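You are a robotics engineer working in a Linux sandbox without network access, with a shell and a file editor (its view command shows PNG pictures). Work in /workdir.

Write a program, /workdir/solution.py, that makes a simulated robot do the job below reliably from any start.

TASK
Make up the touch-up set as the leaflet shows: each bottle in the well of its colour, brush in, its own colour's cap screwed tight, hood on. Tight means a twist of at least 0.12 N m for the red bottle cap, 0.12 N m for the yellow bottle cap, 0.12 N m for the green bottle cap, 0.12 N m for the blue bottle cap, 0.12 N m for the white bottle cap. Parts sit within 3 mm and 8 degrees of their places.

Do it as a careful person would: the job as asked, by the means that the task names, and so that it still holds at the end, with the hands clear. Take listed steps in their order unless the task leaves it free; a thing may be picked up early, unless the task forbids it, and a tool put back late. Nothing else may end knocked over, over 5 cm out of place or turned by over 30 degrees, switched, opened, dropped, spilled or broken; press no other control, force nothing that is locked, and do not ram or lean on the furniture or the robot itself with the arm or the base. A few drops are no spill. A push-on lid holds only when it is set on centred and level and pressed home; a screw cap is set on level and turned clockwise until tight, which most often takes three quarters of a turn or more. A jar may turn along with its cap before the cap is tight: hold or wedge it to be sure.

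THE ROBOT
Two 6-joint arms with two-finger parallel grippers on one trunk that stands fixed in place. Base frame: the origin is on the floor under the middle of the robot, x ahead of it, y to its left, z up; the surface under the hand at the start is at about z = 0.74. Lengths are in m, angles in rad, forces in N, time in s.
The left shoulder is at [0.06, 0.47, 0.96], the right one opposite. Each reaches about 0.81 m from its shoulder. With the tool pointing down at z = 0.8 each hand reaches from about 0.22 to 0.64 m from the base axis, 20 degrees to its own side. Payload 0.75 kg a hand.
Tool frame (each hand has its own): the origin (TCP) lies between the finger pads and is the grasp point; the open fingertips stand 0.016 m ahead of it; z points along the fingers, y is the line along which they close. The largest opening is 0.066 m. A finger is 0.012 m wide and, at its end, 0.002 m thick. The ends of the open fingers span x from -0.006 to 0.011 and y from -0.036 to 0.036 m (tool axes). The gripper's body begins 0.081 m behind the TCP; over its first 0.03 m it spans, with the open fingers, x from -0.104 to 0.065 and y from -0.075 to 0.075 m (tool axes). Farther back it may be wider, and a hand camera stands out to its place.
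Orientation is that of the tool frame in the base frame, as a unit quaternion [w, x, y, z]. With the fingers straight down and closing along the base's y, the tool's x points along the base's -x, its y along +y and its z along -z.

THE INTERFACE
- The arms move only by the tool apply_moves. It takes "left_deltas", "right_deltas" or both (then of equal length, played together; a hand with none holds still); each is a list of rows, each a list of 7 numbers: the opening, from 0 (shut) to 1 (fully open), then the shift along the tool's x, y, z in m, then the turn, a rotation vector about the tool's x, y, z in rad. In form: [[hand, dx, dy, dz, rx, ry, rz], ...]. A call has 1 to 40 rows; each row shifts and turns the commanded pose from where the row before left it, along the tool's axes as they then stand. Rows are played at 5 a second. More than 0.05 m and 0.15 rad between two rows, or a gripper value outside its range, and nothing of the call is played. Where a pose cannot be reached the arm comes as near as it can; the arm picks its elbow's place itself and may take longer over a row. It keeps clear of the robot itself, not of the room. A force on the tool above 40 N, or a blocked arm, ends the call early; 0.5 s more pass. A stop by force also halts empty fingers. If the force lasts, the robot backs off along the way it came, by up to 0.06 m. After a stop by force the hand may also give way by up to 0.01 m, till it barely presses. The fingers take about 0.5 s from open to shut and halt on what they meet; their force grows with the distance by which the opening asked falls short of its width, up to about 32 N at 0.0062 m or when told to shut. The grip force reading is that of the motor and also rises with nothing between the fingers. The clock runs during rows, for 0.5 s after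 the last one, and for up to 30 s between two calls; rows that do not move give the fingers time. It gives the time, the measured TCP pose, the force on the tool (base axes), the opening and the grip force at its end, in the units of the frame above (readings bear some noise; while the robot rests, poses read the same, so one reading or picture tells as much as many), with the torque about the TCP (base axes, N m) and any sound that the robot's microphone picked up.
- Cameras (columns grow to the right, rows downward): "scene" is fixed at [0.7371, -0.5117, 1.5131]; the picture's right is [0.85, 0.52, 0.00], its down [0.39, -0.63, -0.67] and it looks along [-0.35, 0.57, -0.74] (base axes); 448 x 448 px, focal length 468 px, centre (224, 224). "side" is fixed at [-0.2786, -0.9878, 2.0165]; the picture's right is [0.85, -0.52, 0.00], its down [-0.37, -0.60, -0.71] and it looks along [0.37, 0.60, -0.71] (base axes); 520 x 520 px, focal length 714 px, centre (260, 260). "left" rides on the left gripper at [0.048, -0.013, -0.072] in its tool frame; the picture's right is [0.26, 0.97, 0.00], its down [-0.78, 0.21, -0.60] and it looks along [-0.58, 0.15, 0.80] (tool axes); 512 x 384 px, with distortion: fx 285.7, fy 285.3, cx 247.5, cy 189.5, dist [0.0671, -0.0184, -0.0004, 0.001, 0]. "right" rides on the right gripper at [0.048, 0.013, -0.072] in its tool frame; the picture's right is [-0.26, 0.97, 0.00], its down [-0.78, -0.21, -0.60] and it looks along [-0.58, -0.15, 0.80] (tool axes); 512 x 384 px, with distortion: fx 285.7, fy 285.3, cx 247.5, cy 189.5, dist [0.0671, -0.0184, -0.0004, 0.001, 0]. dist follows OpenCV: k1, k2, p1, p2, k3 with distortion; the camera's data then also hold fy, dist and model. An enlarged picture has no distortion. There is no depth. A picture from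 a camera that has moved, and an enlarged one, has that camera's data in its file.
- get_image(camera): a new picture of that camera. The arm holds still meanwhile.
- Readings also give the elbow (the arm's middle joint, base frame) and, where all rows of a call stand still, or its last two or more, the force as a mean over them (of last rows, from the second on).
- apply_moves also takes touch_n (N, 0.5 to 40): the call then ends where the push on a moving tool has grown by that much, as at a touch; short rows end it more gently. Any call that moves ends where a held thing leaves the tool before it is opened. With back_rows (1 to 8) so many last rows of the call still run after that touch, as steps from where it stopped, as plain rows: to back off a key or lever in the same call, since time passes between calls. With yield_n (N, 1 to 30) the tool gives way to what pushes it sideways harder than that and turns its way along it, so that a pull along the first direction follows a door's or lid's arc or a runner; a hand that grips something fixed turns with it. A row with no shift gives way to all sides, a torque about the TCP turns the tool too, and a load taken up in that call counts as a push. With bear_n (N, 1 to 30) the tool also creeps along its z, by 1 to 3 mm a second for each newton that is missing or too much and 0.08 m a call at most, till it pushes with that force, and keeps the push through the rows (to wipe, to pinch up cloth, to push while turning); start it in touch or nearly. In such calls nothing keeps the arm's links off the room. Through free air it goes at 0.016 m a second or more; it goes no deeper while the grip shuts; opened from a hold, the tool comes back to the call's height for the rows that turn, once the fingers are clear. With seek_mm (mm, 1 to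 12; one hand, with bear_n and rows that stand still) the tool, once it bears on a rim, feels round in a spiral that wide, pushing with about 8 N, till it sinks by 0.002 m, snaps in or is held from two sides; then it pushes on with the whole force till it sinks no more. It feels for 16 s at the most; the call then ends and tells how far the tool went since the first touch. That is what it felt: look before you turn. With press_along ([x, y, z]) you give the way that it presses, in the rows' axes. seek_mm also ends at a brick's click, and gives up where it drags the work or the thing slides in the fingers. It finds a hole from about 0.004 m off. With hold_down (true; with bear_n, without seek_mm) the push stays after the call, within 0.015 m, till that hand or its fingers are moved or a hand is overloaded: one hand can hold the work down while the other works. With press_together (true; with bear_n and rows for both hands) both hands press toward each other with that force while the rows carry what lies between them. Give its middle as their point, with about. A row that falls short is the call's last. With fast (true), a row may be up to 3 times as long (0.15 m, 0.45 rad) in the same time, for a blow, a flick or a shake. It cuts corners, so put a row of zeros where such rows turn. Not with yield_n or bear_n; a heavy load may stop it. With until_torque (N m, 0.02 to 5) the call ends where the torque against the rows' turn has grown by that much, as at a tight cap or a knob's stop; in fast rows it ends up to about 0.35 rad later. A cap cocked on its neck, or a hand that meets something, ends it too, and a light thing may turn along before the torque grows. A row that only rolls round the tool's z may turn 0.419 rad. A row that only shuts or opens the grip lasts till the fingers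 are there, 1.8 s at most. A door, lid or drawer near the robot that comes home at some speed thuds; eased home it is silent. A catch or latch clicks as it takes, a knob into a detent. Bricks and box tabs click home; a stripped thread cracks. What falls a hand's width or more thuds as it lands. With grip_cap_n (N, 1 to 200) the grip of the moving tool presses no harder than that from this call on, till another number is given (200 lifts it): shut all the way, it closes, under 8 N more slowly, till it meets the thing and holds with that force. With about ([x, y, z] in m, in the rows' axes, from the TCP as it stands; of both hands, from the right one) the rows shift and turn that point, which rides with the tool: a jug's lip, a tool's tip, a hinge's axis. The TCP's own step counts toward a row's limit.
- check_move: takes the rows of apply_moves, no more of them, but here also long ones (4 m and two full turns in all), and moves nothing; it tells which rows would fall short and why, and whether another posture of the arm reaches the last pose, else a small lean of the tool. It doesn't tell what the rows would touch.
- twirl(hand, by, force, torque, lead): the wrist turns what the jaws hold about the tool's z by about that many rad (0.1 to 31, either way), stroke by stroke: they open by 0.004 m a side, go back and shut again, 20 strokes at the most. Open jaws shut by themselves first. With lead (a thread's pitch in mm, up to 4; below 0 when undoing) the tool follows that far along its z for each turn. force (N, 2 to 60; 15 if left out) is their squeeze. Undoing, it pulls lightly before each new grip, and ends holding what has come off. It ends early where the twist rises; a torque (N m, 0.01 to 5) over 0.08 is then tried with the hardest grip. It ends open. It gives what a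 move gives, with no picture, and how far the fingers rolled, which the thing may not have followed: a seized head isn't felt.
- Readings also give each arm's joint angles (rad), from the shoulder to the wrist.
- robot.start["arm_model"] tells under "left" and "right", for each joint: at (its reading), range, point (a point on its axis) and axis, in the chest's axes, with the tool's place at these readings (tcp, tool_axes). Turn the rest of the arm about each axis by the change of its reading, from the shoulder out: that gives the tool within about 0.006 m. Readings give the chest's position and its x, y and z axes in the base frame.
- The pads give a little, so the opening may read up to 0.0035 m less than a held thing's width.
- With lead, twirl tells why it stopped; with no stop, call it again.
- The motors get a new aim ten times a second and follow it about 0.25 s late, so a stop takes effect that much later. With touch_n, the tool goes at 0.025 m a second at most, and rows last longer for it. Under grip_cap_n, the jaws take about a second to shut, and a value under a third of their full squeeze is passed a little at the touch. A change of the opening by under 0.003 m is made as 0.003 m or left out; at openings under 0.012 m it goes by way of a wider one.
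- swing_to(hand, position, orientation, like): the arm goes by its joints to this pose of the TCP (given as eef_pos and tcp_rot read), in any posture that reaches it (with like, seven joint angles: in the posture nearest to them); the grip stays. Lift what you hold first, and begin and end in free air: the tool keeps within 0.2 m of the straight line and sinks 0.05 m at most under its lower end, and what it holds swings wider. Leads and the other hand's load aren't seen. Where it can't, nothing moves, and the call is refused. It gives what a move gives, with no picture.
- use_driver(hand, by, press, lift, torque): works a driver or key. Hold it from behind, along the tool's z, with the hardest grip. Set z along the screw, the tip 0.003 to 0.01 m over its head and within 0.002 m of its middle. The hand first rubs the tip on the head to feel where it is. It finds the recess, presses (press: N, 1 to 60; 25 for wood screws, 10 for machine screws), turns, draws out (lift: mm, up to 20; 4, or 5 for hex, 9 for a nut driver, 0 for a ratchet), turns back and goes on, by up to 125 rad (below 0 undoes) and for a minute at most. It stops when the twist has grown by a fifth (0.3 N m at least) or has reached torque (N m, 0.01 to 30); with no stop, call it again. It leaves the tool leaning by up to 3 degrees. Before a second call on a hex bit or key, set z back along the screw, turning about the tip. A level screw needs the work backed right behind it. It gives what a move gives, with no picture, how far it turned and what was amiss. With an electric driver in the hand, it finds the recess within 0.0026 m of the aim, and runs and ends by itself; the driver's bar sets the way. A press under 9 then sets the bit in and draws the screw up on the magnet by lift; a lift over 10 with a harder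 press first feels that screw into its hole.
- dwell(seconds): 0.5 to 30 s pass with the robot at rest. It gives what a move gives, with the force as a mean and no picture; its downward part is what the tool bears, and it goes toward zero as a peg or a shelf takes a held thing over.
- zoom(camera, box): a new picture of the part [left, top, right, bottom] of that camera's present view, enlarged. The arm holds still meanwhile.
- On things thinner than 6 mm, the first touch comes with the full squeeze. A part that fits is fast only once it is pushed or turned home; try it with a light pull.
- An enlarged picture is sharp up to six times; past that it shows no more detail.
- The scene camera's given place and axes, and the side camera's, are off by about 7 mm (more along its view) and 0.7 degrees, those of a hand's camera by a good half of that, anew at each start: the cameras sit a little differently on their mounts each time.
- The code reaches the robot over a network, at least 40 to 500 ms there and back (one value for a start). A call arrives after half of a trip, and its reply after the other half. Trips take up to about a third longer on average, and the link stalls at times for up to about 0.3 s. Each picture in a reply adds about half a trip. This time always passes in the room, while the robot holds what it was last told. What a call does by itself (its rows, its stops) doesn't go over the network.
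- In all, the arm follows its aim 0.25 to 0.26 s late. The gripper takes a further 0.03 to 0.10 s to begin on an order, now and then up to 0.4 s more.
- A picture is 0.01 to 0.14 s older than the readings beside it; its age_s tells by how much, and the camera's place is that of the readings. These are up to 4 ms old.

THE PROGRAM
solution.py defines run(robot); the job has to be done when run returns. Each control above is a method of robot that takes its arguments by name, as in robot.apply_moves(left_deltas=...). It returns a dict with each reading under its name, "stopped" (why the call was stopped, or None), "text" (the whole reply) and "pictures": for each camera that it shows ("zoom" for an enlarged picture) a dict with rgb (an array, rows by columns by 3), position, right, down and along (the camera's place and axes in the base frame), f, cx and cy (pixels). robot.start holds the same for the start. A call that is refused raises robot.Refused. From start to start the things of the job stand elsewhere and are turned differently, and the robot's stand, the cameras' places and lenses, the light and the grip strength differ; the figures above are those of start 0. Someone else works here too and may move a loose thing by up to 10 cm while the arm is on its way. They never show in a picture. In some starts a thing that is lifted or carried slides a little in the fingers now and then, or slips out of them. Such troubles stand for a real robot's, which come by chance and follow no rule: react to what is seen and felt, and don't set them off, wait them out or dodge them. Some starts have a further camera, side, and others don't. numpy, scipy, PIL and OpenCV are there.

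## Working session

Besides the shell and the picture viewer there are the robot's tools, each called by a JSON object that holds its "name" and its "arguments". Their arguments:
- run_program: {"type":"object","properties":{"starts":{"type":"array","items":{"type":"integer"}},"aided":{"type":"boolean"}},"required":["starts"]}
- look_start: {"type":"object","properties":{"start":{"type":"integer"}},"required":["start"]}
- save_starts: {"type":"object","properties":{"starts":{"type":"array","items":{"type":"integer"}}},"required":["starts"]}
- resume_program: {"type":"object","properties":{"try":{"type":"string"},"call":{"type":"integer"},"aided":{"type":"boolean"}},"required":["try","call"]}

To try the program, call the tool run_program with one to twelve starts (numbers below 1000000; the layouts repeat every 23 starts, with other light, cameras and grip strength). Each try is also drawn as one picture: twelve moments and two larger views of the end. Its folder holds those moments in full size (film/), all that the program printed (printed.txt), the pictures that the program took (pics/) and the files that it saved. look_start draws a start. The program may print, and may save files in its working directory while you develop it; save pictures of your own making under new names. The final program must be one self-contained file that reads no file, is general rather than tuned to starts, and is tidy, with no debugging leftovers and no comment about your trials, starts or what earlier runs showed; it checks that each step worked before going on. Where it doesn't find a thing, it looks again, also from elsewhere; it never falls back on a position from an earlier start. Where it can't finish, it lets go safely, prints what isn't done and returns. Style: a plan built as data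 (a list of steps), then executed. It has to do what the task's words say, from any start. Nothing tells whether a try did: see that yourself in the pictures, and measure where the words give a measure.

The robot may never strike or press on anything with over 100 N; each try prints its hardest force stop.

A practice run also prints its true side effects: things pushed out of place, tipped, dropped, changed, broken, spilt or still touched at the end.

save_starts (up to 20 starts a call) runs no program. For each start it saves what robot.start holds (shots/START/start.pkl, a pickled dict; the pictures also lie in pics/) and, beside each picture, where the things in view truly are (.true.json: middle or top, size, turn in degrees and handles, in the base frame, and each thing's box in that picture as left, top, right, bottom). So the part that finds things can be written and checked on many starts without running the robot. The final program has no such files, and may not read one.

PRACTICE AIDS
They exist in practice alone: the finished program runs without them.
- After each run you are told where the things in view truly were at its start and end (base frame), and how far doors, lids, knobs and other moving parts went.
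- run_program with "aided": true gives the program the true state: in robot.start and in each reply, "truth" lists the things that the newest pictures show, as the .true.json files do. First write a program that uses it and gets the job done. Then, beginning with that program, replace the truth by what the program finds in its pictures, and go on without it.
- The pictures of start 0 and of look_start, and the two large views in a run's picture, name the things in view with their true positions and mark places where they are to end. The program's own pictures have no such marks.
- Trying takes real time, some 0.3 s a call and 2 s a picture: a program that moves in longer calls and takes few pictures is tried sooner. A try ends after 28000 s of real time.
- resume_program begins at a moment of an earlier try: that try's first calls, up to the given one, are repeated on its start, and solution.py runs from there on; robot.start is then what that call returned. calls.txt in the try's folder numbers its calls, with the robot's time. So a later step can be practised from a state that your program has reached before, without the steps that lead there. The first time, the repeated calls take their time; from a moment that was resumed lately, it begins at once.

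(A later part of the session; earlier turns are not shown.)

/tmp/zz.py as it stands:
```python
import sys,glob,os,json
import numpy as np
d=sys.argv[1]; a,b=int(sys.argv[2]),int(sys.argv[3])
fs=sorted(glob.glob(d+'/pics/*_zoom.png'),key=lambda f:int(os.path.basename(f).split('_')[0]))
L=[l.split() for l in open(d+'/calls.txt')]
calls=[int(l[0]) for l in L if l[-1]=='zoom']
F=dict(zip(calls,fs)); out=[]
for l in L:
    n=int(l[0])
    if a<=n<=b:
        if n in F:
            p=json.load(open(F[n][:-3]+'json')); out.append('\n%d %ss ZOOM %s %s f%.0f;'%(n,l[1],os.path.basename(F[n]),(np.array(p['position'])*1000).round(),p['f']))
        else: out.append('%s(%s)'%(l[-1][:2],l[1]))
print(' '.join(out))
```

```bash
cd /workdir && cat src/65_survey.py src/70_plan.py
```

```text
# ---------------------------------------------------------------- looking round

# Views for the left hand, mirrored for the right: the point looked at (tray frame, mm), from how far (m),
# along which heading (degrees) and how far from straight down (rad).
TOUR = [((0, 50), 0.30, -35, 0.50), ((0, 70), 0.23, 0, 0.45), ((-10, 70), 0.22, -60, 0.15), ((0, 40), 0.26, -90, 0.65),
        ((-130, 170), 0.28, -110, 0.45), ((-170, 390), 0.28, -90, 0.25), ((-180, 280), 0.30, 0, 0.15),
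        ((-90, 380), 0.26, 20, 0.50), ((30, 400), 0.28, -60, 0.25), ((-40, 200), 0.28, 0, 0.60)]
CLOSE_TOUR = [((x, y), 0.23, -50 * (k % 3), 0.3) for k, (y, x) in enumerate(itertools.product((50, 180, 310, 430), (-190, -65, 60)))]


def guess_tray(view):
    """The pose in which the tray's row of colour strips shows best."""
    places = np.stack(np.meshgrid(np.arange(0.33, 0.75, 0.003), np.arange(-0.25, 0.3, 0.004), TRAY_Z), -1)[:, :, 0]
    guesses = []
    for yaw in np.arange(-4, 5) * 0.04:
        def tone(xs, k):
            offsets = corners(xs, (k - 2) * WELL_PITCH + np.array([-8, 8]), (0,)) @ turn(Z * yaw).T
            return tones(np.mean([view.sample(view.project(places + offset)[0]) for offset in offsets], 0))

        white, blue, green, yellow, red = (tone((-20, 20), k) - tone((0,), k) for k in range(len(COLOURS)))
        score = np.clip([white[..., 0], -blue[..., 2], -green[..., 1], yellow[..., 0], yellow[..., 2], red[..., 1]], 0.01, 1).prod(0)
        guesses.append((score.max(), frame(turn(Z * yaw), places.reshape(-1, 3)[score.argmax()])))
    return max(guesses, key=lambda guess: guess[0])[1]


def find_tray(world):
    """Find the tray roughly, with the fixed cameras or else with a hand's."""
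    middle = carry(world.tray, corners((-120, 120), (-200, 250), (0,)))

    def views():
        for camera in world.fixed_cameras:
            yield world.gaze(camera, middle)
        for x, arm in itertools.product((0.48, 0.6), world.arms.values()):
            if world.approach(np.array([x, 0.08 * SIDES[arm.side], TRAY_Z]), 0.34, X, arms=[arm]):
                yield world.look(arm)

    for view in views():
        fit = fit_shape(BENCH, guess_tray(view), [view], spread_of((5, 5, 8), (1.5, 1.5, 2)))
        TRACE('find tray', view, [(BENCH, fit.pose)], f'{fit.support:.2f} {fit.count}')
        if fit.support > 0.65 and fit.count > 60:
            world.calibration.guess = world.calibration.tray = frame(turn(Z * heading(fit.pose[:3, 0])), (*fit.pose[:2, 3], TRAY_Z))
            return
    raise Trouble('found no tray')


def tour(world, stops, pause=0):
    """Take each hand's camera to these stops and return the views."""
    views = []
    for arm, ((x, y), distance, bearing, slant) in itertools.product(world.arms.values(), stops):
        side = SIDES[arm.side]
        if world.approach(carry(world.tray, np.array([x, y * side, -15]) * MM), distance, level(bearing * side * DEG), slant, arms=[arm]):
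            if pause:
                world.robot.dwell(seconds=pause)
            views.append(world.look(arm))
            world.sight_tray(views[-1])
    return views


def fixed_views(world):
    """Views of the whole bench from the fixed cameras, each set right by how it shows the tray."""
    views = []
    world.use(None)
    for camera in list(world.fixed_cameras):
        view = world.gaze(camera, carry(world.tray, corners((-130, 40), (-140, 140), (0,))))
        fit = fit_well(BENCH, world.tray, [view], spread_of(14, 0.8), world.screens(), 4)
        TRACE('fixed', view, [(BENCH, fit.pose)], f'{fit.support:.2f} {fit.count}')
        if fit.support > 0.6 and fit.count > 50:
            view.pose = world.fixed_cameras[camera] = world.tray @ inv(fit.pose) @ view.pose
            views += [view] + [world.gaze(camera, carry(world.tray, corners((-220, 130), ys, (-30,))))
                               for ys in ((-460, -130), (-170, 170), (130, 490))]
        else:
            del world.fixed_cameras[camera]
    return views


def survey(world):
    """Find each thing whose place isn't known, looking closer at doubtful ones and from elsewhere for missing ones."""
    views, fixed = tour(world, TOUR), fixed_views(world)
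    looked_at, toured_close = [], False
    for rounds_left in (3, 2, 1, 0):
        views = [world.aligned(view) for view in views]
        doubtful = [thing for thing, merit in find_things(world, views + fixed)
                    if merit < (0.55 if not rounds_left or any(length(thing.at - point) < 0.02 for point in looked_at) else SURE)]
        world.things = [thing for thing in world.things if thing not in doubtful]
        if not missing(world) or not rounds_left:
            break
        new = [thing.at for thing in doubtful if all(length(thing.at - point) > 0.02 for point in looked_at)]
        if len(new) < len(missing(world)) and not toured_close:
            views, toured_close = views + tour(world, CLOSE_TOUR, 1), True
        for point in new:
            views += world.close_views(point, 60)
        looked_at += new
    world.unexplored = []
    for thing in world.loose():
        if thing.kind in MARKS:
            orient(world, thing, views + fixed)
    TRACE('survey', world)


def set_up(world):
    """Find the tray, and how the cameras sit on the hands."""
    for arm in world.arms.values():
        arm.take_aim()
        world.park(arm)
        world.sight_fingers(arm)
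    find_tray(world)
# ---------------------------------------------------------------- choosing grips and relays

@dataclass
class Hold:
    """A way to grip a thing, at any pitch of the hand about the line along which the fingers close."""
    height: float               # mm along the thing's axis
    depth: float                # mm by which the fingertips reach past that
    width: float                # mm
    yaw: float = 0              # degrees by which that line is turned about the axis
    endways: bool = False       # that line lies along the axis
    risk: float = 0             # cost as against the surest grip

    def grip(self, pitch, twist=0):
        """The tool's pose in the thing's frame."""
        rot = turn(Z * (self.yaw * DEG + twist)) @ turn(X * self.endways * np.pi / 2) @ turn(Y * pitch) @ DOWN
        return frame(rot, Z * self.height * MM) @ shift(np.array([-3, 0, self.depth - 16]) * MM)


def stem_hold(height, skew=0):
    """A grip on a brush's stem, square or so many rad askew; less deep toward the tip, which may lie on the board."""
    return Hold(height, 4.3 + 0.13 * height, 4 / np.cos(skew) + 8 * np.tan(skew), risk=8 + 0.04 * height ** 2 + 15 * skew)


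HOLDS = {'bottle': [Hold(9, 6, 30, yaw) for yaw in (0, 90, 180, 270)],
         'cap': [Hold(4, 5, 26), Hold(0, 4, 27, endways=True, risk=6)],
         'brush': [Hold(21, 4, 16), *map(stem_hold, (2, -5, -11, -16)), Hold(21, -3.6, 12, endways=True, risk=34),
                   Hold(0, 4, 54, endways=True, risk=30)],
         'hood': [*(Hold(41, 5, 50 + (skew != 0), yaw + skew, risk=abs(skew) / 2) for yaw in (0, 180) for skew in (0, 11, -11, 19, -19)),
                  *(Hold(41, 5, 14, yaw, risk=4) for yaw in (90, 270))]}
PAD = np.array([3, 0, 11]) * MM     # where things sit between the fingers
SPARE = 4 * MM                      # the least room beside each open finger
GRAZING = 60                        # the least cost of a grip in which a finger may graze something
MOUTHS = {'bottle': 0.0185, 'brush': 0.040, 'cap': 0.017, 'hood': 0.075}    # how far each kind goes down into its place
BACK_OFF = shift(-0.045 * Z)
CAP_WIDTH, STROKE_STEP = 26 * MM, 7.5 * DEG


def grips_of(thing, holds, mount):
    """All tool poses in which the gripper clears the rest of a thing, each with the width gripped and its risk."""
    found = []
    for hold in holds:
        grips = np.array([hold.grip(k * 7.5 * DEG) for k in range(-24, 24)])
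        rest = [solid for solid in thing.solids(np.eye(4)) if solid[0].distance(Z * hold.height * MM) > 0]
        room = clearance(gripper_balls(hold.width * MM, mount), grips, rest)
        found += [(grip, hold.width * MM, hold.risk) for grip in grips[room > -0.0005]]
    return map(np.array, zip(*found))


def likenesses(kind, pose, rolls=(0,)):
    """The poses that can't be told from this one; of a lying round thing, those with y level or rolled by so many degrees."""
    if kind == 'bottle':
        return pose[None]
    if kind == 'hood':
        return pose @ YAWS[::12]
    if abs(pose[2, 2]) > 0.95:
        return pose @ YAWS
    return np.concatenate([pose @ spin(Z * (np.arctan2(pose[2, 1], pose[2, 0]) + roll * DEG)) @ YAWS[::12] for roll in rolls])


def posture_cost(arm, tools):
    """How awkward the arm is in each of these tool poses."""
    joints = arm.joints_at(tools)
    room = room_to_limits(joints)
    cost = 5 * (1 + tools[..., 2, 2]) + 15 * np.maximum(0.2 - room, 0) + 0.15 * abs(np.nan_to_num(joints[..., 5]))
    return np.where(room > 0.02, cost, np.inf)


def crowding_cost(arm, tools, opening, solids):
    """How near the gripper comes to the solids in each of these tool poses, and on its way in and out."""
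    balls = gripper_balls(opening, arm.mount)
    tips, rest = (np.vstack([some, some - (0, 0, 0.02, 0)]) for some in (balls[balls[:, 2] > 0.008], balls[balls[:, 2] <= 0.008]))
    rest = np.vstack([rest, balls[balls[:, 3] > 0] + (*BACK_OFF[:3, 3], 0)])
    near, far = clearance(tips, tools, solids, 0.008), clearance(rest, tools, solids, 0.012)
    cost = 3 * (1 - near / 0.008) ** 2 + 12 * (1 - far / 0.012) ** 2 + (far < 0.002) * (GRAZING - 8000 * far + 16)
    return np.where((near > -0.001) & (far > -0.0015), cost, np.inf)


def free_spots(world, thing):
    """Places on the board with room round them, spread over it."""
    border = 15 * (thing.kind == 'hood')
    grid = carry(world.tray, corners(np.arange(border - 172, 100 - border, 15), np.arange(border - 330, 331 - border, 15), (-30,)))
    standing = [solid for solid in world.solids(thing) if carry(solid[1], solid[0].points)[:, 2].max() > BOARD_Z + 0.004]
    room = clearance(np.array([(0, 0, 0.005, 0), (0, 0, 0.03, 0)]), [shift(point) for point in grid], standing, 0.06)
    spots = []
    for k in np.argsort(0.03 * grid[:, 0] + 0.01 * abs(grid[:, 1]) - room):
        if room[k] > 0.032 and all(length(grid[k] - spot) > 0.055 for spot in spots):
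            spots.append(grid[k])
    return spots


def relay_places(world, thing):
    """Ways to leave a thing on the board for a new grip, each with its likenesses."""
    heights = dict(STANCES[thing.kind])
    stances = [shift(Z * heights[0] * MM)] if 0 in heights else []
    if not stances or thing.axis[2] < 0.7:
        flat = frame(turn(Y * np.pi / 2), np.array([-HOLDS[thing.kind][0].height, 0, heights[90]]) * MM)
        stances += list(flat @ YAWS[::6]) if thing.kind == 'bottle' else [flat]
    kinds = []
    for stance in stances:
        alike = len(likenesses(thing.kind, stance))
        kinds += [likenesses(thing.kind, yaw @ stance) for yaw in (YAWS[:1] if alike == 24 else YAWS[::2])]
    return [shift(spot) @ poses for spot in free_spots(world, thing) for poses in kinds]


@dataclass
class Leg:
    """One carry of a thing in one grip."""
    arm: Arm
    grip: np.ndarray
    width: float
    start: np.ndarray
    end: np.ndarray
    last: bool
    cost: float                 # of this leg and those after it
    skew: np.ndarray            # the turn that the fingers give the thing as they shut, in its own frame
    slack: float = 0            # by how much that makes it narrower than `width`

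    def tool(self, pose):
        return pose @ self.skew @ self.grip


def plan_leg(world, thing, goal=None, holds=None):
    """The first leg of the easiest way to get a thing to its goal, if need be by way of relays on the board.
    With no goal, any free place on the board will do."""
    goals = [] if goal is None else [likenesses(thing.kind, goal)]
    places = [likenesses(thing.kind, thing.pose, (0, 13, -13))] + goals + relay_places(world, thing)
    numbers = np.arange(len(places))
    final = numbers == 1 if goals else numbers > 0
    poses, place = np.concatenate(places), np.repeat(numbers, [len(p) for p in places])
    firsts = np.searchsorted(place, numbers)
    arms, solids = list(world.arms.values()), world.solids(thing)
    grips, widths, risks = grips_of(thing, holds or HOLDS[thing.kind], arms[0].mount)
    upward = poses[:, 2, :3]
    rows, columns = np.nonzero((abs(upward @ grips[:, :3, 1].T) < 0.26) & (upward @ grips[:, :3, 2].T < -0.42))
    cost = np.full((len(poses), 2, len(grips)), np.inf, np.float32)
    for a, arm in enumerate(arms):
        cost[rows, a, columns] = posture_cost(arm, poses[rows] @ grips[columns]) + risks[columns] / 2
    load = np.c_[SKINS[thing.kind], np.zeros(len(SKINS[thing.kind]))]
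    checked = set()

    def check(p, a):
        """Add the costs of crowding at one place for one arm."""
        checked.add((p, a))
        rows, columns = np.nonzero(np.isfinite(cost[:, a]) & (place == p)[:, None])
        tools = poses[rows] @ grips[columns]
        above = raised(tools, 0.03 + MOUTHS[thing.kind] * (0 < p <= len(goals)))
        extra = np.where(np.isfinite(posture_cost(arms[a], tools @ BACK_OFF) + posture_cost(arms[a], above)), 0, np.inf)
        for width in np.unique(widths[columns]):
            same = widths[columns] == width
            extra[same] += crowding_cost(arms[a], tools[same], width + 2 * SPARE, solids)
        if 0 < p <= len(goals):                 # with its camera underneath, a hand doesn't see the seat
            extra += 8 * np.maximum(-tools[:, 2, 0] - 0.3, 0)
        if p > len(goals) and len(rows):
            room = clearance(load, [raised(poses[rows[0]], z) for z in (0.015, 0.03, 0.045)], solids, 0.015).min()
            extra += 600 * (0.015 - room) if room > 0.008 else np.inf
        cost[rows, a, columns] += extra

    for p, a in itertools.product(range(1 + len(goals)), range(2)):
        check(p, a)
    while True:
        left = np.where(final, 0, np.inf)
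        for _ in range(4):
            onward = cost + np.where(place == 0, np.inf, left[place])[:, None, None].astype(np.float32)
            total = cost + onward.min(0) + 10
            left = np.minimum(left, np.minimum.reduceat(total.min((1, 2)), firsts))
        if not np.isfinite(left[0]):
            raise Cornered
        legs, p = [], 0
        while not final[p]:
            k, a, g = np.unravel_index(total[place == p].argmin(), total[place == p].shape)
            legs.append((a, g, firsts[p] + k, onward[:, a, g].argmin()))
            p = place[legs[-1][3]]
        new = {(place[k], a) for a, _, *ends in legs for k in ends} - checked
        if not new:
            a, g, start, end = legs[0]
            TRACE('plan', None, (), f'{thing.name} {left[0]:.1f} ' + ' | '.join(f'{arms[a].side} w{widths[g] / MM:.0f} tilt{np.arccos(-(poses[s] @ grips[g])[2, 2]) / DEG:.0f}>{np.arccos(-(poses[e] @ grips[g])[2, 2]) / DEG:.0f} to {poses[e][:3, 3].round(3)}' for a, g, s, e in legs) + f' checks {len(checked)}')
            return Leg(arms[a], grips[g], widths[g], poses[start], poses[end], len(legs) == 1, left[0], np.eye(4))
        for p, a in new:
            check(p, a)


def legs_askew(world, brush):
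    """Legs to a relay in which the fingers come askew at a brush's stem, and turn it square as they shut."""
    for angle, height, way in itertools.product(np.array([25, 45, 60]) * DEG, (-3, -10, -16), (1, -1)):
        turned = Thing(brush.kind, brush.colour, spin(Z * way * angle, carry(brush.pose, Z * height * MM)) @ brush.pose)
        with contextlib.suppress(Cornered):
            leg = plan_leg(world, turned, holds=[stem_hold(height, angle)])
            yield replace(leg, start=brush.pose, last=False, skew=inv(brush.pose) @ leg.start, slack=leg.width - 4 * MM)


def best_leg(world, thing, goal):
    legs = []
    with contextlib.suppress(Cornered):
        legs.append(plan_leg(world, thing, goal))
    if thing.kind == 'brush' and all(leg.cost > GRAZING for leg in legs):
        legs += legs_askew(world, thing)
    if not legs:
        raise Cornered(f'no grip gets the {thing.name} to its place')
    return min(legs, key=lambda leg: leg.cost)


def plan_strokes(world, cap):
    """The arm, and its grips from first to last, for the longest clockwise stroke on a cap that sits on its bottle."""
    best, solids = (0, None, None), world.solids(cap)
    for arm, pitch in itertools.product(world.arms.values(), np.arange(-7, 8) * 7.5 * DEG):
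        grips = np.array([HOLDS['cap'][0].grip(pitch, -k * STROKE_STEP) for k in range(48)])
        tools = cap.pose @ grips
        cost = posture_cost(arm, tools) + posture_cost(arm, tools @ BACK_OFF) * 0.01
        fit = np.isfinite(cost)
        if fit.any():
            cost[fit] += crowding_cost(arm, tools[fit], CAP_WIDTH + 2 * SPARE, solids)
        for first in np.flatnonzero(np.isfinite(cost)):
            span = np.arange(first, first + 28) % 48
            worth = np.arange(28) / (8 + np.arange(28)) / (10 + np.maximum.accumulate(cost[span]))
            if worth.max() > best[0]:
                best = worth.max(), arm, grips[span[:worth.argmax() + 1]]
    if best[1] is None:
        raise Trouble(f'no room to turn the {cap.name}')
    return best[1:]
```

```bash
cd /workdir && for s in 364 367; do echo == $s; grep -n -E "swing_to|dwell" runs/056_start$s/calls.txt | awk '{split($1,a,":"); printf "%s%s ", a[2], substr($4,1,1)}'; echo; done; cat src/50_calibration.py
```

```text
== 364
1s 7s 255d 256s 268d 271d 322d 325d 328d 331d 334d 337d 340d 343d 346d 349d 352d 355d 359d 362d 365d 368d 371d 374d 377d 380d 383d 386d 389d 392d 426d 429d 479d 482d 485d 488d 491d 494d 497d 500d 503d 506d 509d 512d 516d 519d 522d 525d 528d 531d 534d 537d 540d 543d 546d 549d 553d 557d 607d 610d 613d 616d 619d 622d 625d 628d 631d 634d 637d 640d 644d 647d 650d 653d 656d 659d 662d 665d 668d 671d 674d 677d 680d 683d 687d 691d 741d 744d 747d 750d 753d 756d 759d 762d 765d 768d 771d 774d 778d 781d 784d 787d 790d 793d 796d 799d 802d 805d 808d 811d 815d 819d 869d 872d 875d 878d 881d 884d 887d 890d 893d 896d 899d 902d 906d 909d 912d 915d 918d 921d 924d 927d 930d 933d 936d 939d 989s 995s 1001s 1006s 1064s 1070s 1076s 1081s 1131s 1137s 1143s 1148s 1204s 1210s 1216s 1221s 
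== 367
1s 7s 363s 369s 375s 380s 469s 475s 481s 486s 557s 563s 569s 574s 664d 668d 721d 724d 727d 730d 733d 736d 739d 742d 745d 748d 751d 754d 758d 761d 764d 767d 770d 773d 776d 779d 782d 785d 788d 792d 796d 805d 809d 861d 864d 867d 870d 873d 876d 879d 882d 885d 888d 891d 894d 898d 901d 904d 907d 910d 913d 916d 919d 922d 925d 928d 932d 936d 939d 943d 952d 956d 1010d 1013d 1016d 1019d 1022d 1025d 1028d 1031d 1034d 1037d 1040d 1043d 1047d 1050d 1053d 1056d 1059d 1062d 1065d 1068d 1071d 1074d 1077d 1081d 1085d 1094d 1098d 1152d 1155d 1158d 1161d 1164d 1167d 1170d 1173d 1176d 1179d 1182d 1185d 1189d 1192d 1195d 1198d 1201d 1204d 1207d 1210d 1213d 1216d 1219d 1223d 1226d 1229d 1233d 1242d 1246d 1301d 1304d 1307d 1310d 1313d 1316d 1319d 1322d 1325d 1328d 1331d 1334d 1338d 1341d 1344d 1347d 1350d 1353d 1356d 1359d 1362d 1365d 1368d 1372d 1376d 1385d 1389d 1441d 1444d 1447d 1450d 1453d 1456d 1459d 1462d 1465d 1468d 1471d 1474d 1478d 1481d 1484d 1487d 1490d 1493d 1496d 1499d 1502d 1505d 1508d 1512d 1515d 1518d 1522d 1594d 1597d 1600d 1603d 1654d 1657d 1660d 1663d 1666d 1669d 1672d 1675d 1678d 1681d 1684d 1687d 1691d 1694d 1697d 1700d 1703d 1706d 1709d 1712d 1715d 1718d 1721d 1725d 1728d 1731d 1735d 1739d 1742d 1793d 1796d 1799d 1802d 1805d 1808d 1811d 1814d 1817d 1820d 1823d 1826d 1830d 1833d 1836d 1839d 1842d 1845d 1848d 1851d 1854d 1857d 1860d 1864d 1867d 1870d 1874d 1884d 1887d 1957d 1960d 2029d 2032d 2101d 2104d 2173d 2176d 2227d 2230d 2233d 2236d 2239d 2242d 2245d 2248d 2251d 2254d 2257d 2260d 2264d 2267d 2270d 2273d 2276d 2279d 2282d 2285d 2288d 2291d 2294d 2298d 2302d 
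# ---------------------------------------------------------------- calibration

class Calibration:
    """Finds the arms' errors and the tray's place together, from all pictures of the tray and the fingers so far."""

    ARM_SPREAD = np.r_[np.array([0.7, 0.4, 0.4, 2, 2, 2]) * DEG, [4 * MM] * 3, [0.25 * DEG] * 3, [1.2 * MM] * 3]
    TRAY_SPREAD = np.array([15 * MM, 15 * MM, 0.2 * MM, 0.03 * DEG, 0.03 * DEG, 2 * DEG])

    def __init__(self, arms, tray_guess):
        self.arms, self.guess, self.tray = list(arms), tray_guess, tray_guess
        self.sightings, self.mounts = [], {}
        self.covariance = np.diag(np.r_[self.ARM_SPREAD, self.ARM_SPREAD, self.TRAY_SPREAD] ** 2)
        self.known, self.known_firmness = np.zeros(36), np.linalg.inv(self.covariance)

    @property
    def state(self):
        return np.r_[self.arms[0].errors, self.arms[1].errors, gap(self.guess, self.tray)]

    def settle(self):
        """Sum up the pictures so far, and allow that the tray may slide a little from here on."""
        self.covariance[30:, 30:] += spread_of((0.5, 0.5, 0), (0, 0, 0.15))
        self.known, self.known_firmness = self.state, np.linalg.inv(self.covariance)
        self.sightings, self.mounts = [], {}

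    def saw_fingers(self, arm, mount, spread):
        self.mounts[arm.side] = gap(arm.told_mount, mount), np.linalg.inv(spread + spread_of(0.3, 0.1))
        self.solve()

    def saw_tray(self, arm, view, fit):
        firmness = np.linalg.inv(fit.spread + spread_of(0.35, 0.08))
        self.sightings.append((arm, view.reading, inv(view.pose) @ fit.pose, firmness))
        self.solve()

    def camera_slope(self, arm, reading, point):
        """The camera's pose, and how errors nudge what it sees at a point, relative to the tray's own nudge."""
        joints = reading + arm.errors[:6]
        tool = arm.pose_at(joints)
        camera, axes = tool @ arm.mount, tool[:3, :3]
        point = carry(camera, point)
        first = 15 * self.arms.index(arm)
        slope = np.zeros((6, 36))
        slope[:, first:first + 6] = jacobian(arm.shoulder, joints, point)
        slope[:3, first + 6:first + 9] = axes
        slope[:, first + 9:first + 12] = np.c_[np.cross(axes.T, point - camera[:3, 3]), axes.T].T
        slope[:3, first + 12:first + 15] = np.eye(3)
        return camera, slope

    def doubt(self, arm, point):
        """Covariance of the pose in which this arm's camera now shows something at a point, as against the tray."""
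        slope = self.camera_slope(arm, arm.reading, carry(inv(arm.pose @ arm.mount), point))[1]
        slope[:, 30:] = -np.eye(6)
        slope[:3, 33:] = np.cross(point - self.tray[:3, 3], np.eye(3)).T
        return slope @ self.covariance @ slope.T + spread_of(0.5, 0.15)

    def solve(self):
        for _ in range(3):
            state = self.state
            firmness, pull = self.known_firmness.copy(), self.known_firmness @ (self.known - state)
            for k, arm in enumerate(self.arms):
                if arm.side in self.mounts:
                    seen, weight = self.mounts[arm.side]
                    part = slice(15 * k + 6, 15 * k + 12)
                    firmness[part, part] += weight
                    pull[part] += weight @ (seen - state[part])
            for arm, reading, seen, weight in self.sightings:
                camera, slope = self.camera_slope(arm, reading, seen[:3, 3])
                slope[:, 30:] = -np.eye(6)
                miss = gap(camera @ seen, self.tray)
                oddity = miss @ np.linalg.solve(np.linalg.inv(weight) + slope @ self.covariance @ slope.T, miss)
                weight = weight / (1 + oddity / 15)
                firmness += slope.T @ weight @ slope
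                pull += slope.T @ weight @ miss
            self.covariance = np.linalg.inv(firmness)
            state += self.covariance @ pull
            self.arms[0].errors, self.arms[1].errors = state[:15], state[15:30]
            self.tray = nudged(self.guess, state[30:])
```

```bash
cd /workdir && python3 /tmp/zz.py runs/056_start364 236 258 | tr '\n' ' '; echo; python3 /tmp/zz.py runs/056_start367 625 670 | tr '\n' ' '; echo; python3 /tmp/zz.py runs/056_start367 1560 1604| tr '\n' ' '
cat > /tmp/mm.py <<'P'
import sys,glob,os,cv2,numpy as np
tiles=[]
for spec in sys.argv[2:]:
    s,a,b=map(int,spec.split(':')); d='/workdir/runs/056_start%d'%s
    fs=sorted(glob.glob(d+'/pics/*_zoom.png'),key=lambda f:int(os.path.basename(f).split('_')[0]))
    calls=[int(l.split()[0]) for l in open(d+'/calls.txt') if l.split()[-1]=='zoom']
    for n,f in zip(calls,fs):
        if a<=n<=b:
            im=cv2.resize(cv2.imread(f),(384,288)); cv2.putText(im,'%d:%d'%(s,n),(3,18),0,.6,(0,255,255),2); tiles.append(im)
while len(tiles)%4: tiles.append(tiles[0]*0)
cv2.imwrite(sys.argv[1],np.vstack([np.hstack(tiles[i:i+4]) for i in range(0,len(tiles),4)]))
P
python3 /tmp/mm.py /tmp/a.jpg 371:121:134 364:232:272;  python3 /tmp/mm.py /tmp/b.jpg 367:575:670 367:1560:1604; sed -n 1,56p src/63_marks.py; sed -n 25,50p src/30_vision.py
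```

```text
ap(518.3) ap(520.2) ap(521.2) ap(522.6)  240 522.8s ZOOM 275_zoom.png [410. 126. 934.] f780; ap(559.0) ap(565.0)  243 565.1s ZOOM 279_zoom.png [380. -31. 895.] f595; ap(582.4) ap(588.2)  246 588.4s ZOOM 282_zoom.png [351.  12. 898.] f552; ap(590.0) ap(591.3) ap(592.3) ap(593.4) ap(595.1) ap(604.4)  253 604.5s ZOOM 290_zoom.png [336. 137. 854.] f399; ap(605.6) dw(606.9) sw(607.7) ap(609.1) ap(617.5) 
ap(1390.0) ap(1392.4) ap(1393.6) ap(1397.1) ap(1398.9) ap(1401.3) ap(1402.5) ap(1406.0) ap(1408.0) ap(1410.4) ap(1411.7) ap(1415.1) ap(1417.2) ap(1419.8) ap(1421.0) ap(1424.4) ap(1426.3) ap(1429.1) ap(1430.3) ap(1433.5) ap(1435.6) ap(1438.2) ap(1439.4) ap(1442.0) ap(1444.1) ap(1446.7) ap(1447.9) ap(1451.5) ap(1453.5) ap(1456.2) ap(1457.4) ap(1461.2) ap(1463.7) ap(1466.4) ap(1467.6) ap(1468.8) ap(1470.4) ap(1474.9) ap(1479.2) dw(1481.5)  665 1481.8s ZOOM 719_zoom.png [478.  78. 997.] f558; ap(1486.3) ap(1490.3) dw(1492.7)  669 1493.0s ZOOM 723_zoom.png [ 510. -157.  979.] f543; ap(1499.4) 
ap(3664.6) ap(3666.2)  1562 3666.5s ZOOM 1633_zoom.png [518. 208. 939.] f637;  1563 3667.1s ZOOM 1634_zoom.png [518. 208. 939.] f293;  1564 3668.4s ZOOM 1635_zoom.png [519. 207. 940.] f769; ap(3670.1) ap(3671.5) ap(3673.1)  1568 3673.4s ZOOM 1639_zoom.png [520. 209. 939.] f637;  1569 3673.9s ZOOM 1640_zoom.png [521. 209. 940.] f293;  1570 3675.4s ZOOM 1641_zoom.png [521. 209. 940.] f802; ap(3677.2) ap(3678.6) ap(3680.3)  1574 3680.6s ZOOM 1645_zoom.png [518. 209. 943.] f637;  1575 3681.1s ZOOM 1646_zoom.png [518. 209. 943.] f293;  1576 3682.7s ZOOM 1647_zoom.png [518. 208. 944.] f794; ap(3684.6) ap(3686.0) ap(3687.6)  1580 3688.0s ZOOM 1651_zoom.png [521. 210. 938.] f637;  1581 3688.5s ZOOM 1652_zoom.png [521. 210. 938.] f293;  1582 3689.9s ZOOM 1653_zoom.png [521. 210. 940.] f785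; ap(3691.8) ap(3693.3) ap(3694.7) ap(3700.1) ap(3705.6) ap(3711.0) ap(3713.1) ap(3715.9) ap(3717.5)  1592 3717.8s ZOOM 1663_zoom.png [509. 213. 951.] f818; ap(3720.1) dw(3722.3)  1595 3722.7s ZOOM 1666_zoom.png [ 539.  237. 1002.] f536; ap(3726.7) dw(3729.0)  1598 3729.3s ZOOM 1669_zoom.png [513. 122. 990.] f548; ap(3733.7) dw(3736.0)  1601 3736.3s ZOOM 1672_zoom.png [ 529.  247. 1040.] f534; ap(3740.4) dw(3742.7)  1604 3743.0s ZOOM 1675_zoom.png [476.  89. 992.] f544; # ---------------------------------------------------------------- which way round a bottle or a cap is

def label_shows(view, pose, solids):
    """How plainly a view shows two lines of print on a bottle's -y side (over 1 for sure); not a number where it can't."""
    heights = np.arange(-6, 13.1, 0.5)
    points = carry(pose, corners(np.arange(-7, 8, 2), (-15,), heights)).reshape(8, -1, 3)
    if pose[:3, 1] @ unit(view.eye - pose[:3, 3]) > -0.2 or view.sees(points[::3, ::6].reshape(-1, 3), solids).mean() < 0.95:
        return np.nan
    pixels = view.project(points)[0]
    light = tones(view.sample(pixels).mean(0))[:, 0]
    paper, upper, between, lower, foot = (np.interp(z + np.arange(-3, 4) / 2, heights, light) for z in (10, 7, 3.3, -0.5, -3.6))
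    shows = np.minimum(np.minimum(paper, between) - upper, np.minimum(between, foot) - lower).max() / 0.04
    sharpness = abs(np.linalg.det([(pixels[:, -1] - pixels[:, 0]).mean(0), unit((pixels[-1] - pixels[0]).mean(0))])) / np.ptp(heights)
    return shows if shows > 1 or sharpness > 0.8 else np.nan


def mouth_shows(view, pose, solids, end=-13.5, radius=11.7):
    """How plainly a view shows a hollow in a cap's end, or in another with this z and radius (over 1 for sure);
    not a number where it can't."""
    way = carry(inv(pose), view.eye)
    inner, rim = carry(pose, ring(0.34 * radius, end, 12)), carry(pose, ring(radius, end, 12))
    if unit(way)[2] * np.sign(end) < 0.35 or view.f * MM / length(way) < 0.7 or view.sees(np.vstack([inner, rim]), solids).mean() < 0.8:
        return np.nan
    inner, rim = (tones(view.sample(view.project(points)[0]))[:, 0] for points in (inner, rim))
    return (np.percentile(rim, 60) - np.percentile(inner, 60)) / 0.5


# For each kind with a mark: the test, the way that the mark faces, and the turns that leave its outline as it was.
MARKS = {'bottle': (label_shows, -Y, YAWS[::6]), 'cap': (mouth_shows, -Z, [np.eye(4), spin(X * np.pi)])}


def orient(world, thing, views):
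    """Turn a thing's pose the right way round, looking at the sides that the views don't show until its mark is seen."""
    test, facing, turns = MARKS[thing.kind]
    solids, shows = world.solids(thing, opaque=True), np.full(len(turns), np.nan)

    def more_views():
        yield from ((view, thing.pose) for view in views)
        for camera in world.fixed_cameras:
            yield refitted(world.gaze(camera, carry(thing.pose, SKINS[thing.kind] * 1.6)))
        for k in np.argsort(np.nan_to_num(shows, nan=-9)):
            way = -(thing.pose @ turns[k])[:3, :3] @ facing
            arm = world.approach(thing.at, 0.2, unit(way * (1, 1, 0)), 0.65 * length(way[:2]), 0.6) if way[2] < 0.7 else None
            if arm:
                yield refitted(world.look(arm, carry(thing.pose, SKINS[thing.kind] * 1.6)))

    def refitted(view):
        return view, fit_shape(thing.shape, thing.pose, [view], spread_of(1.2, 1), solids).pose

    for count, (view, pose) in enumerate(more_views(), 1):
        shows = np.fmax(shows, [test(view, pose @ by, solids) for by in turns])
        thing.oriented = (shows > 1).any() or thing.kind == 'cap' and (shows < 0.6).any()
        if thing.oriented and count >= len(views):
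            break
    TRACE('orient', None, (), f'{thing.name} {shows.round(1)} after {count - len(views)}')
    thing.pose = thing.pose @ turns[np.nan_to_num(shows, nan=0.95).argmax()]
        flat = (np.asarray(pixel, float) - self.centre) / self.f
        return np.concatenate([flat, np.ones(flat.shape[:-1] + (1,))], -1) @ self.pose[:3, :3].T

    def inside(self, pixels, margin=0):
        return ((pixels >= margin) & (pixels <= np.array([self.width, self.height]) - 1 - margin)).all(-1)

    def sample(self, pixels):
        grid = np.asarray(pixels, np.float32).reshape(-1, np.shape(pixels)[-2], 2)
        values = cv2.remap(self.rgb, grid, None, cv2.INTER_LINEAR, borderMode=cv2.BORDER_REPLICATE)
        return values.reshape(np.shape(pixels)[:-1] + (3,))

    def cover(self, solids, grow=0):
        """The pixels on which the (piece, pose) solids lie, and `grow` more round them."""
        mask = np.zeros((self.height, self.width), np.uint8)
        for piece, pose in solids:
            local = carry(inv(self.pose) @ pose, piece.points) - 0.01 * Z
            front, back = local[local[:, 2] > 0][:, None], local[local[:, 2] <= 0]
            cuts = front + (back - front) * front[..., 2:] / (front - back)[..., 2:]
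            local = np.vstack([front[:, 0], cuts.reshape(-1, 3)]) + 0.01 * Z
            if len(local):
                pixels = (self.centre + self.f * local[:, :2] / local[:, 2:]) * 4
                cv2.fillConvexPoly(mask, cv2.convexHull(pixels.round().astype(np.int32)), 1, shift=2)
        size = 2 * abs(grow) + 1
        return (cv2.dilate if grow > 0 else cv2.erode)(mask, np.ones((size, size), np.uint8)) > 0

    def depths(self, solids):
```

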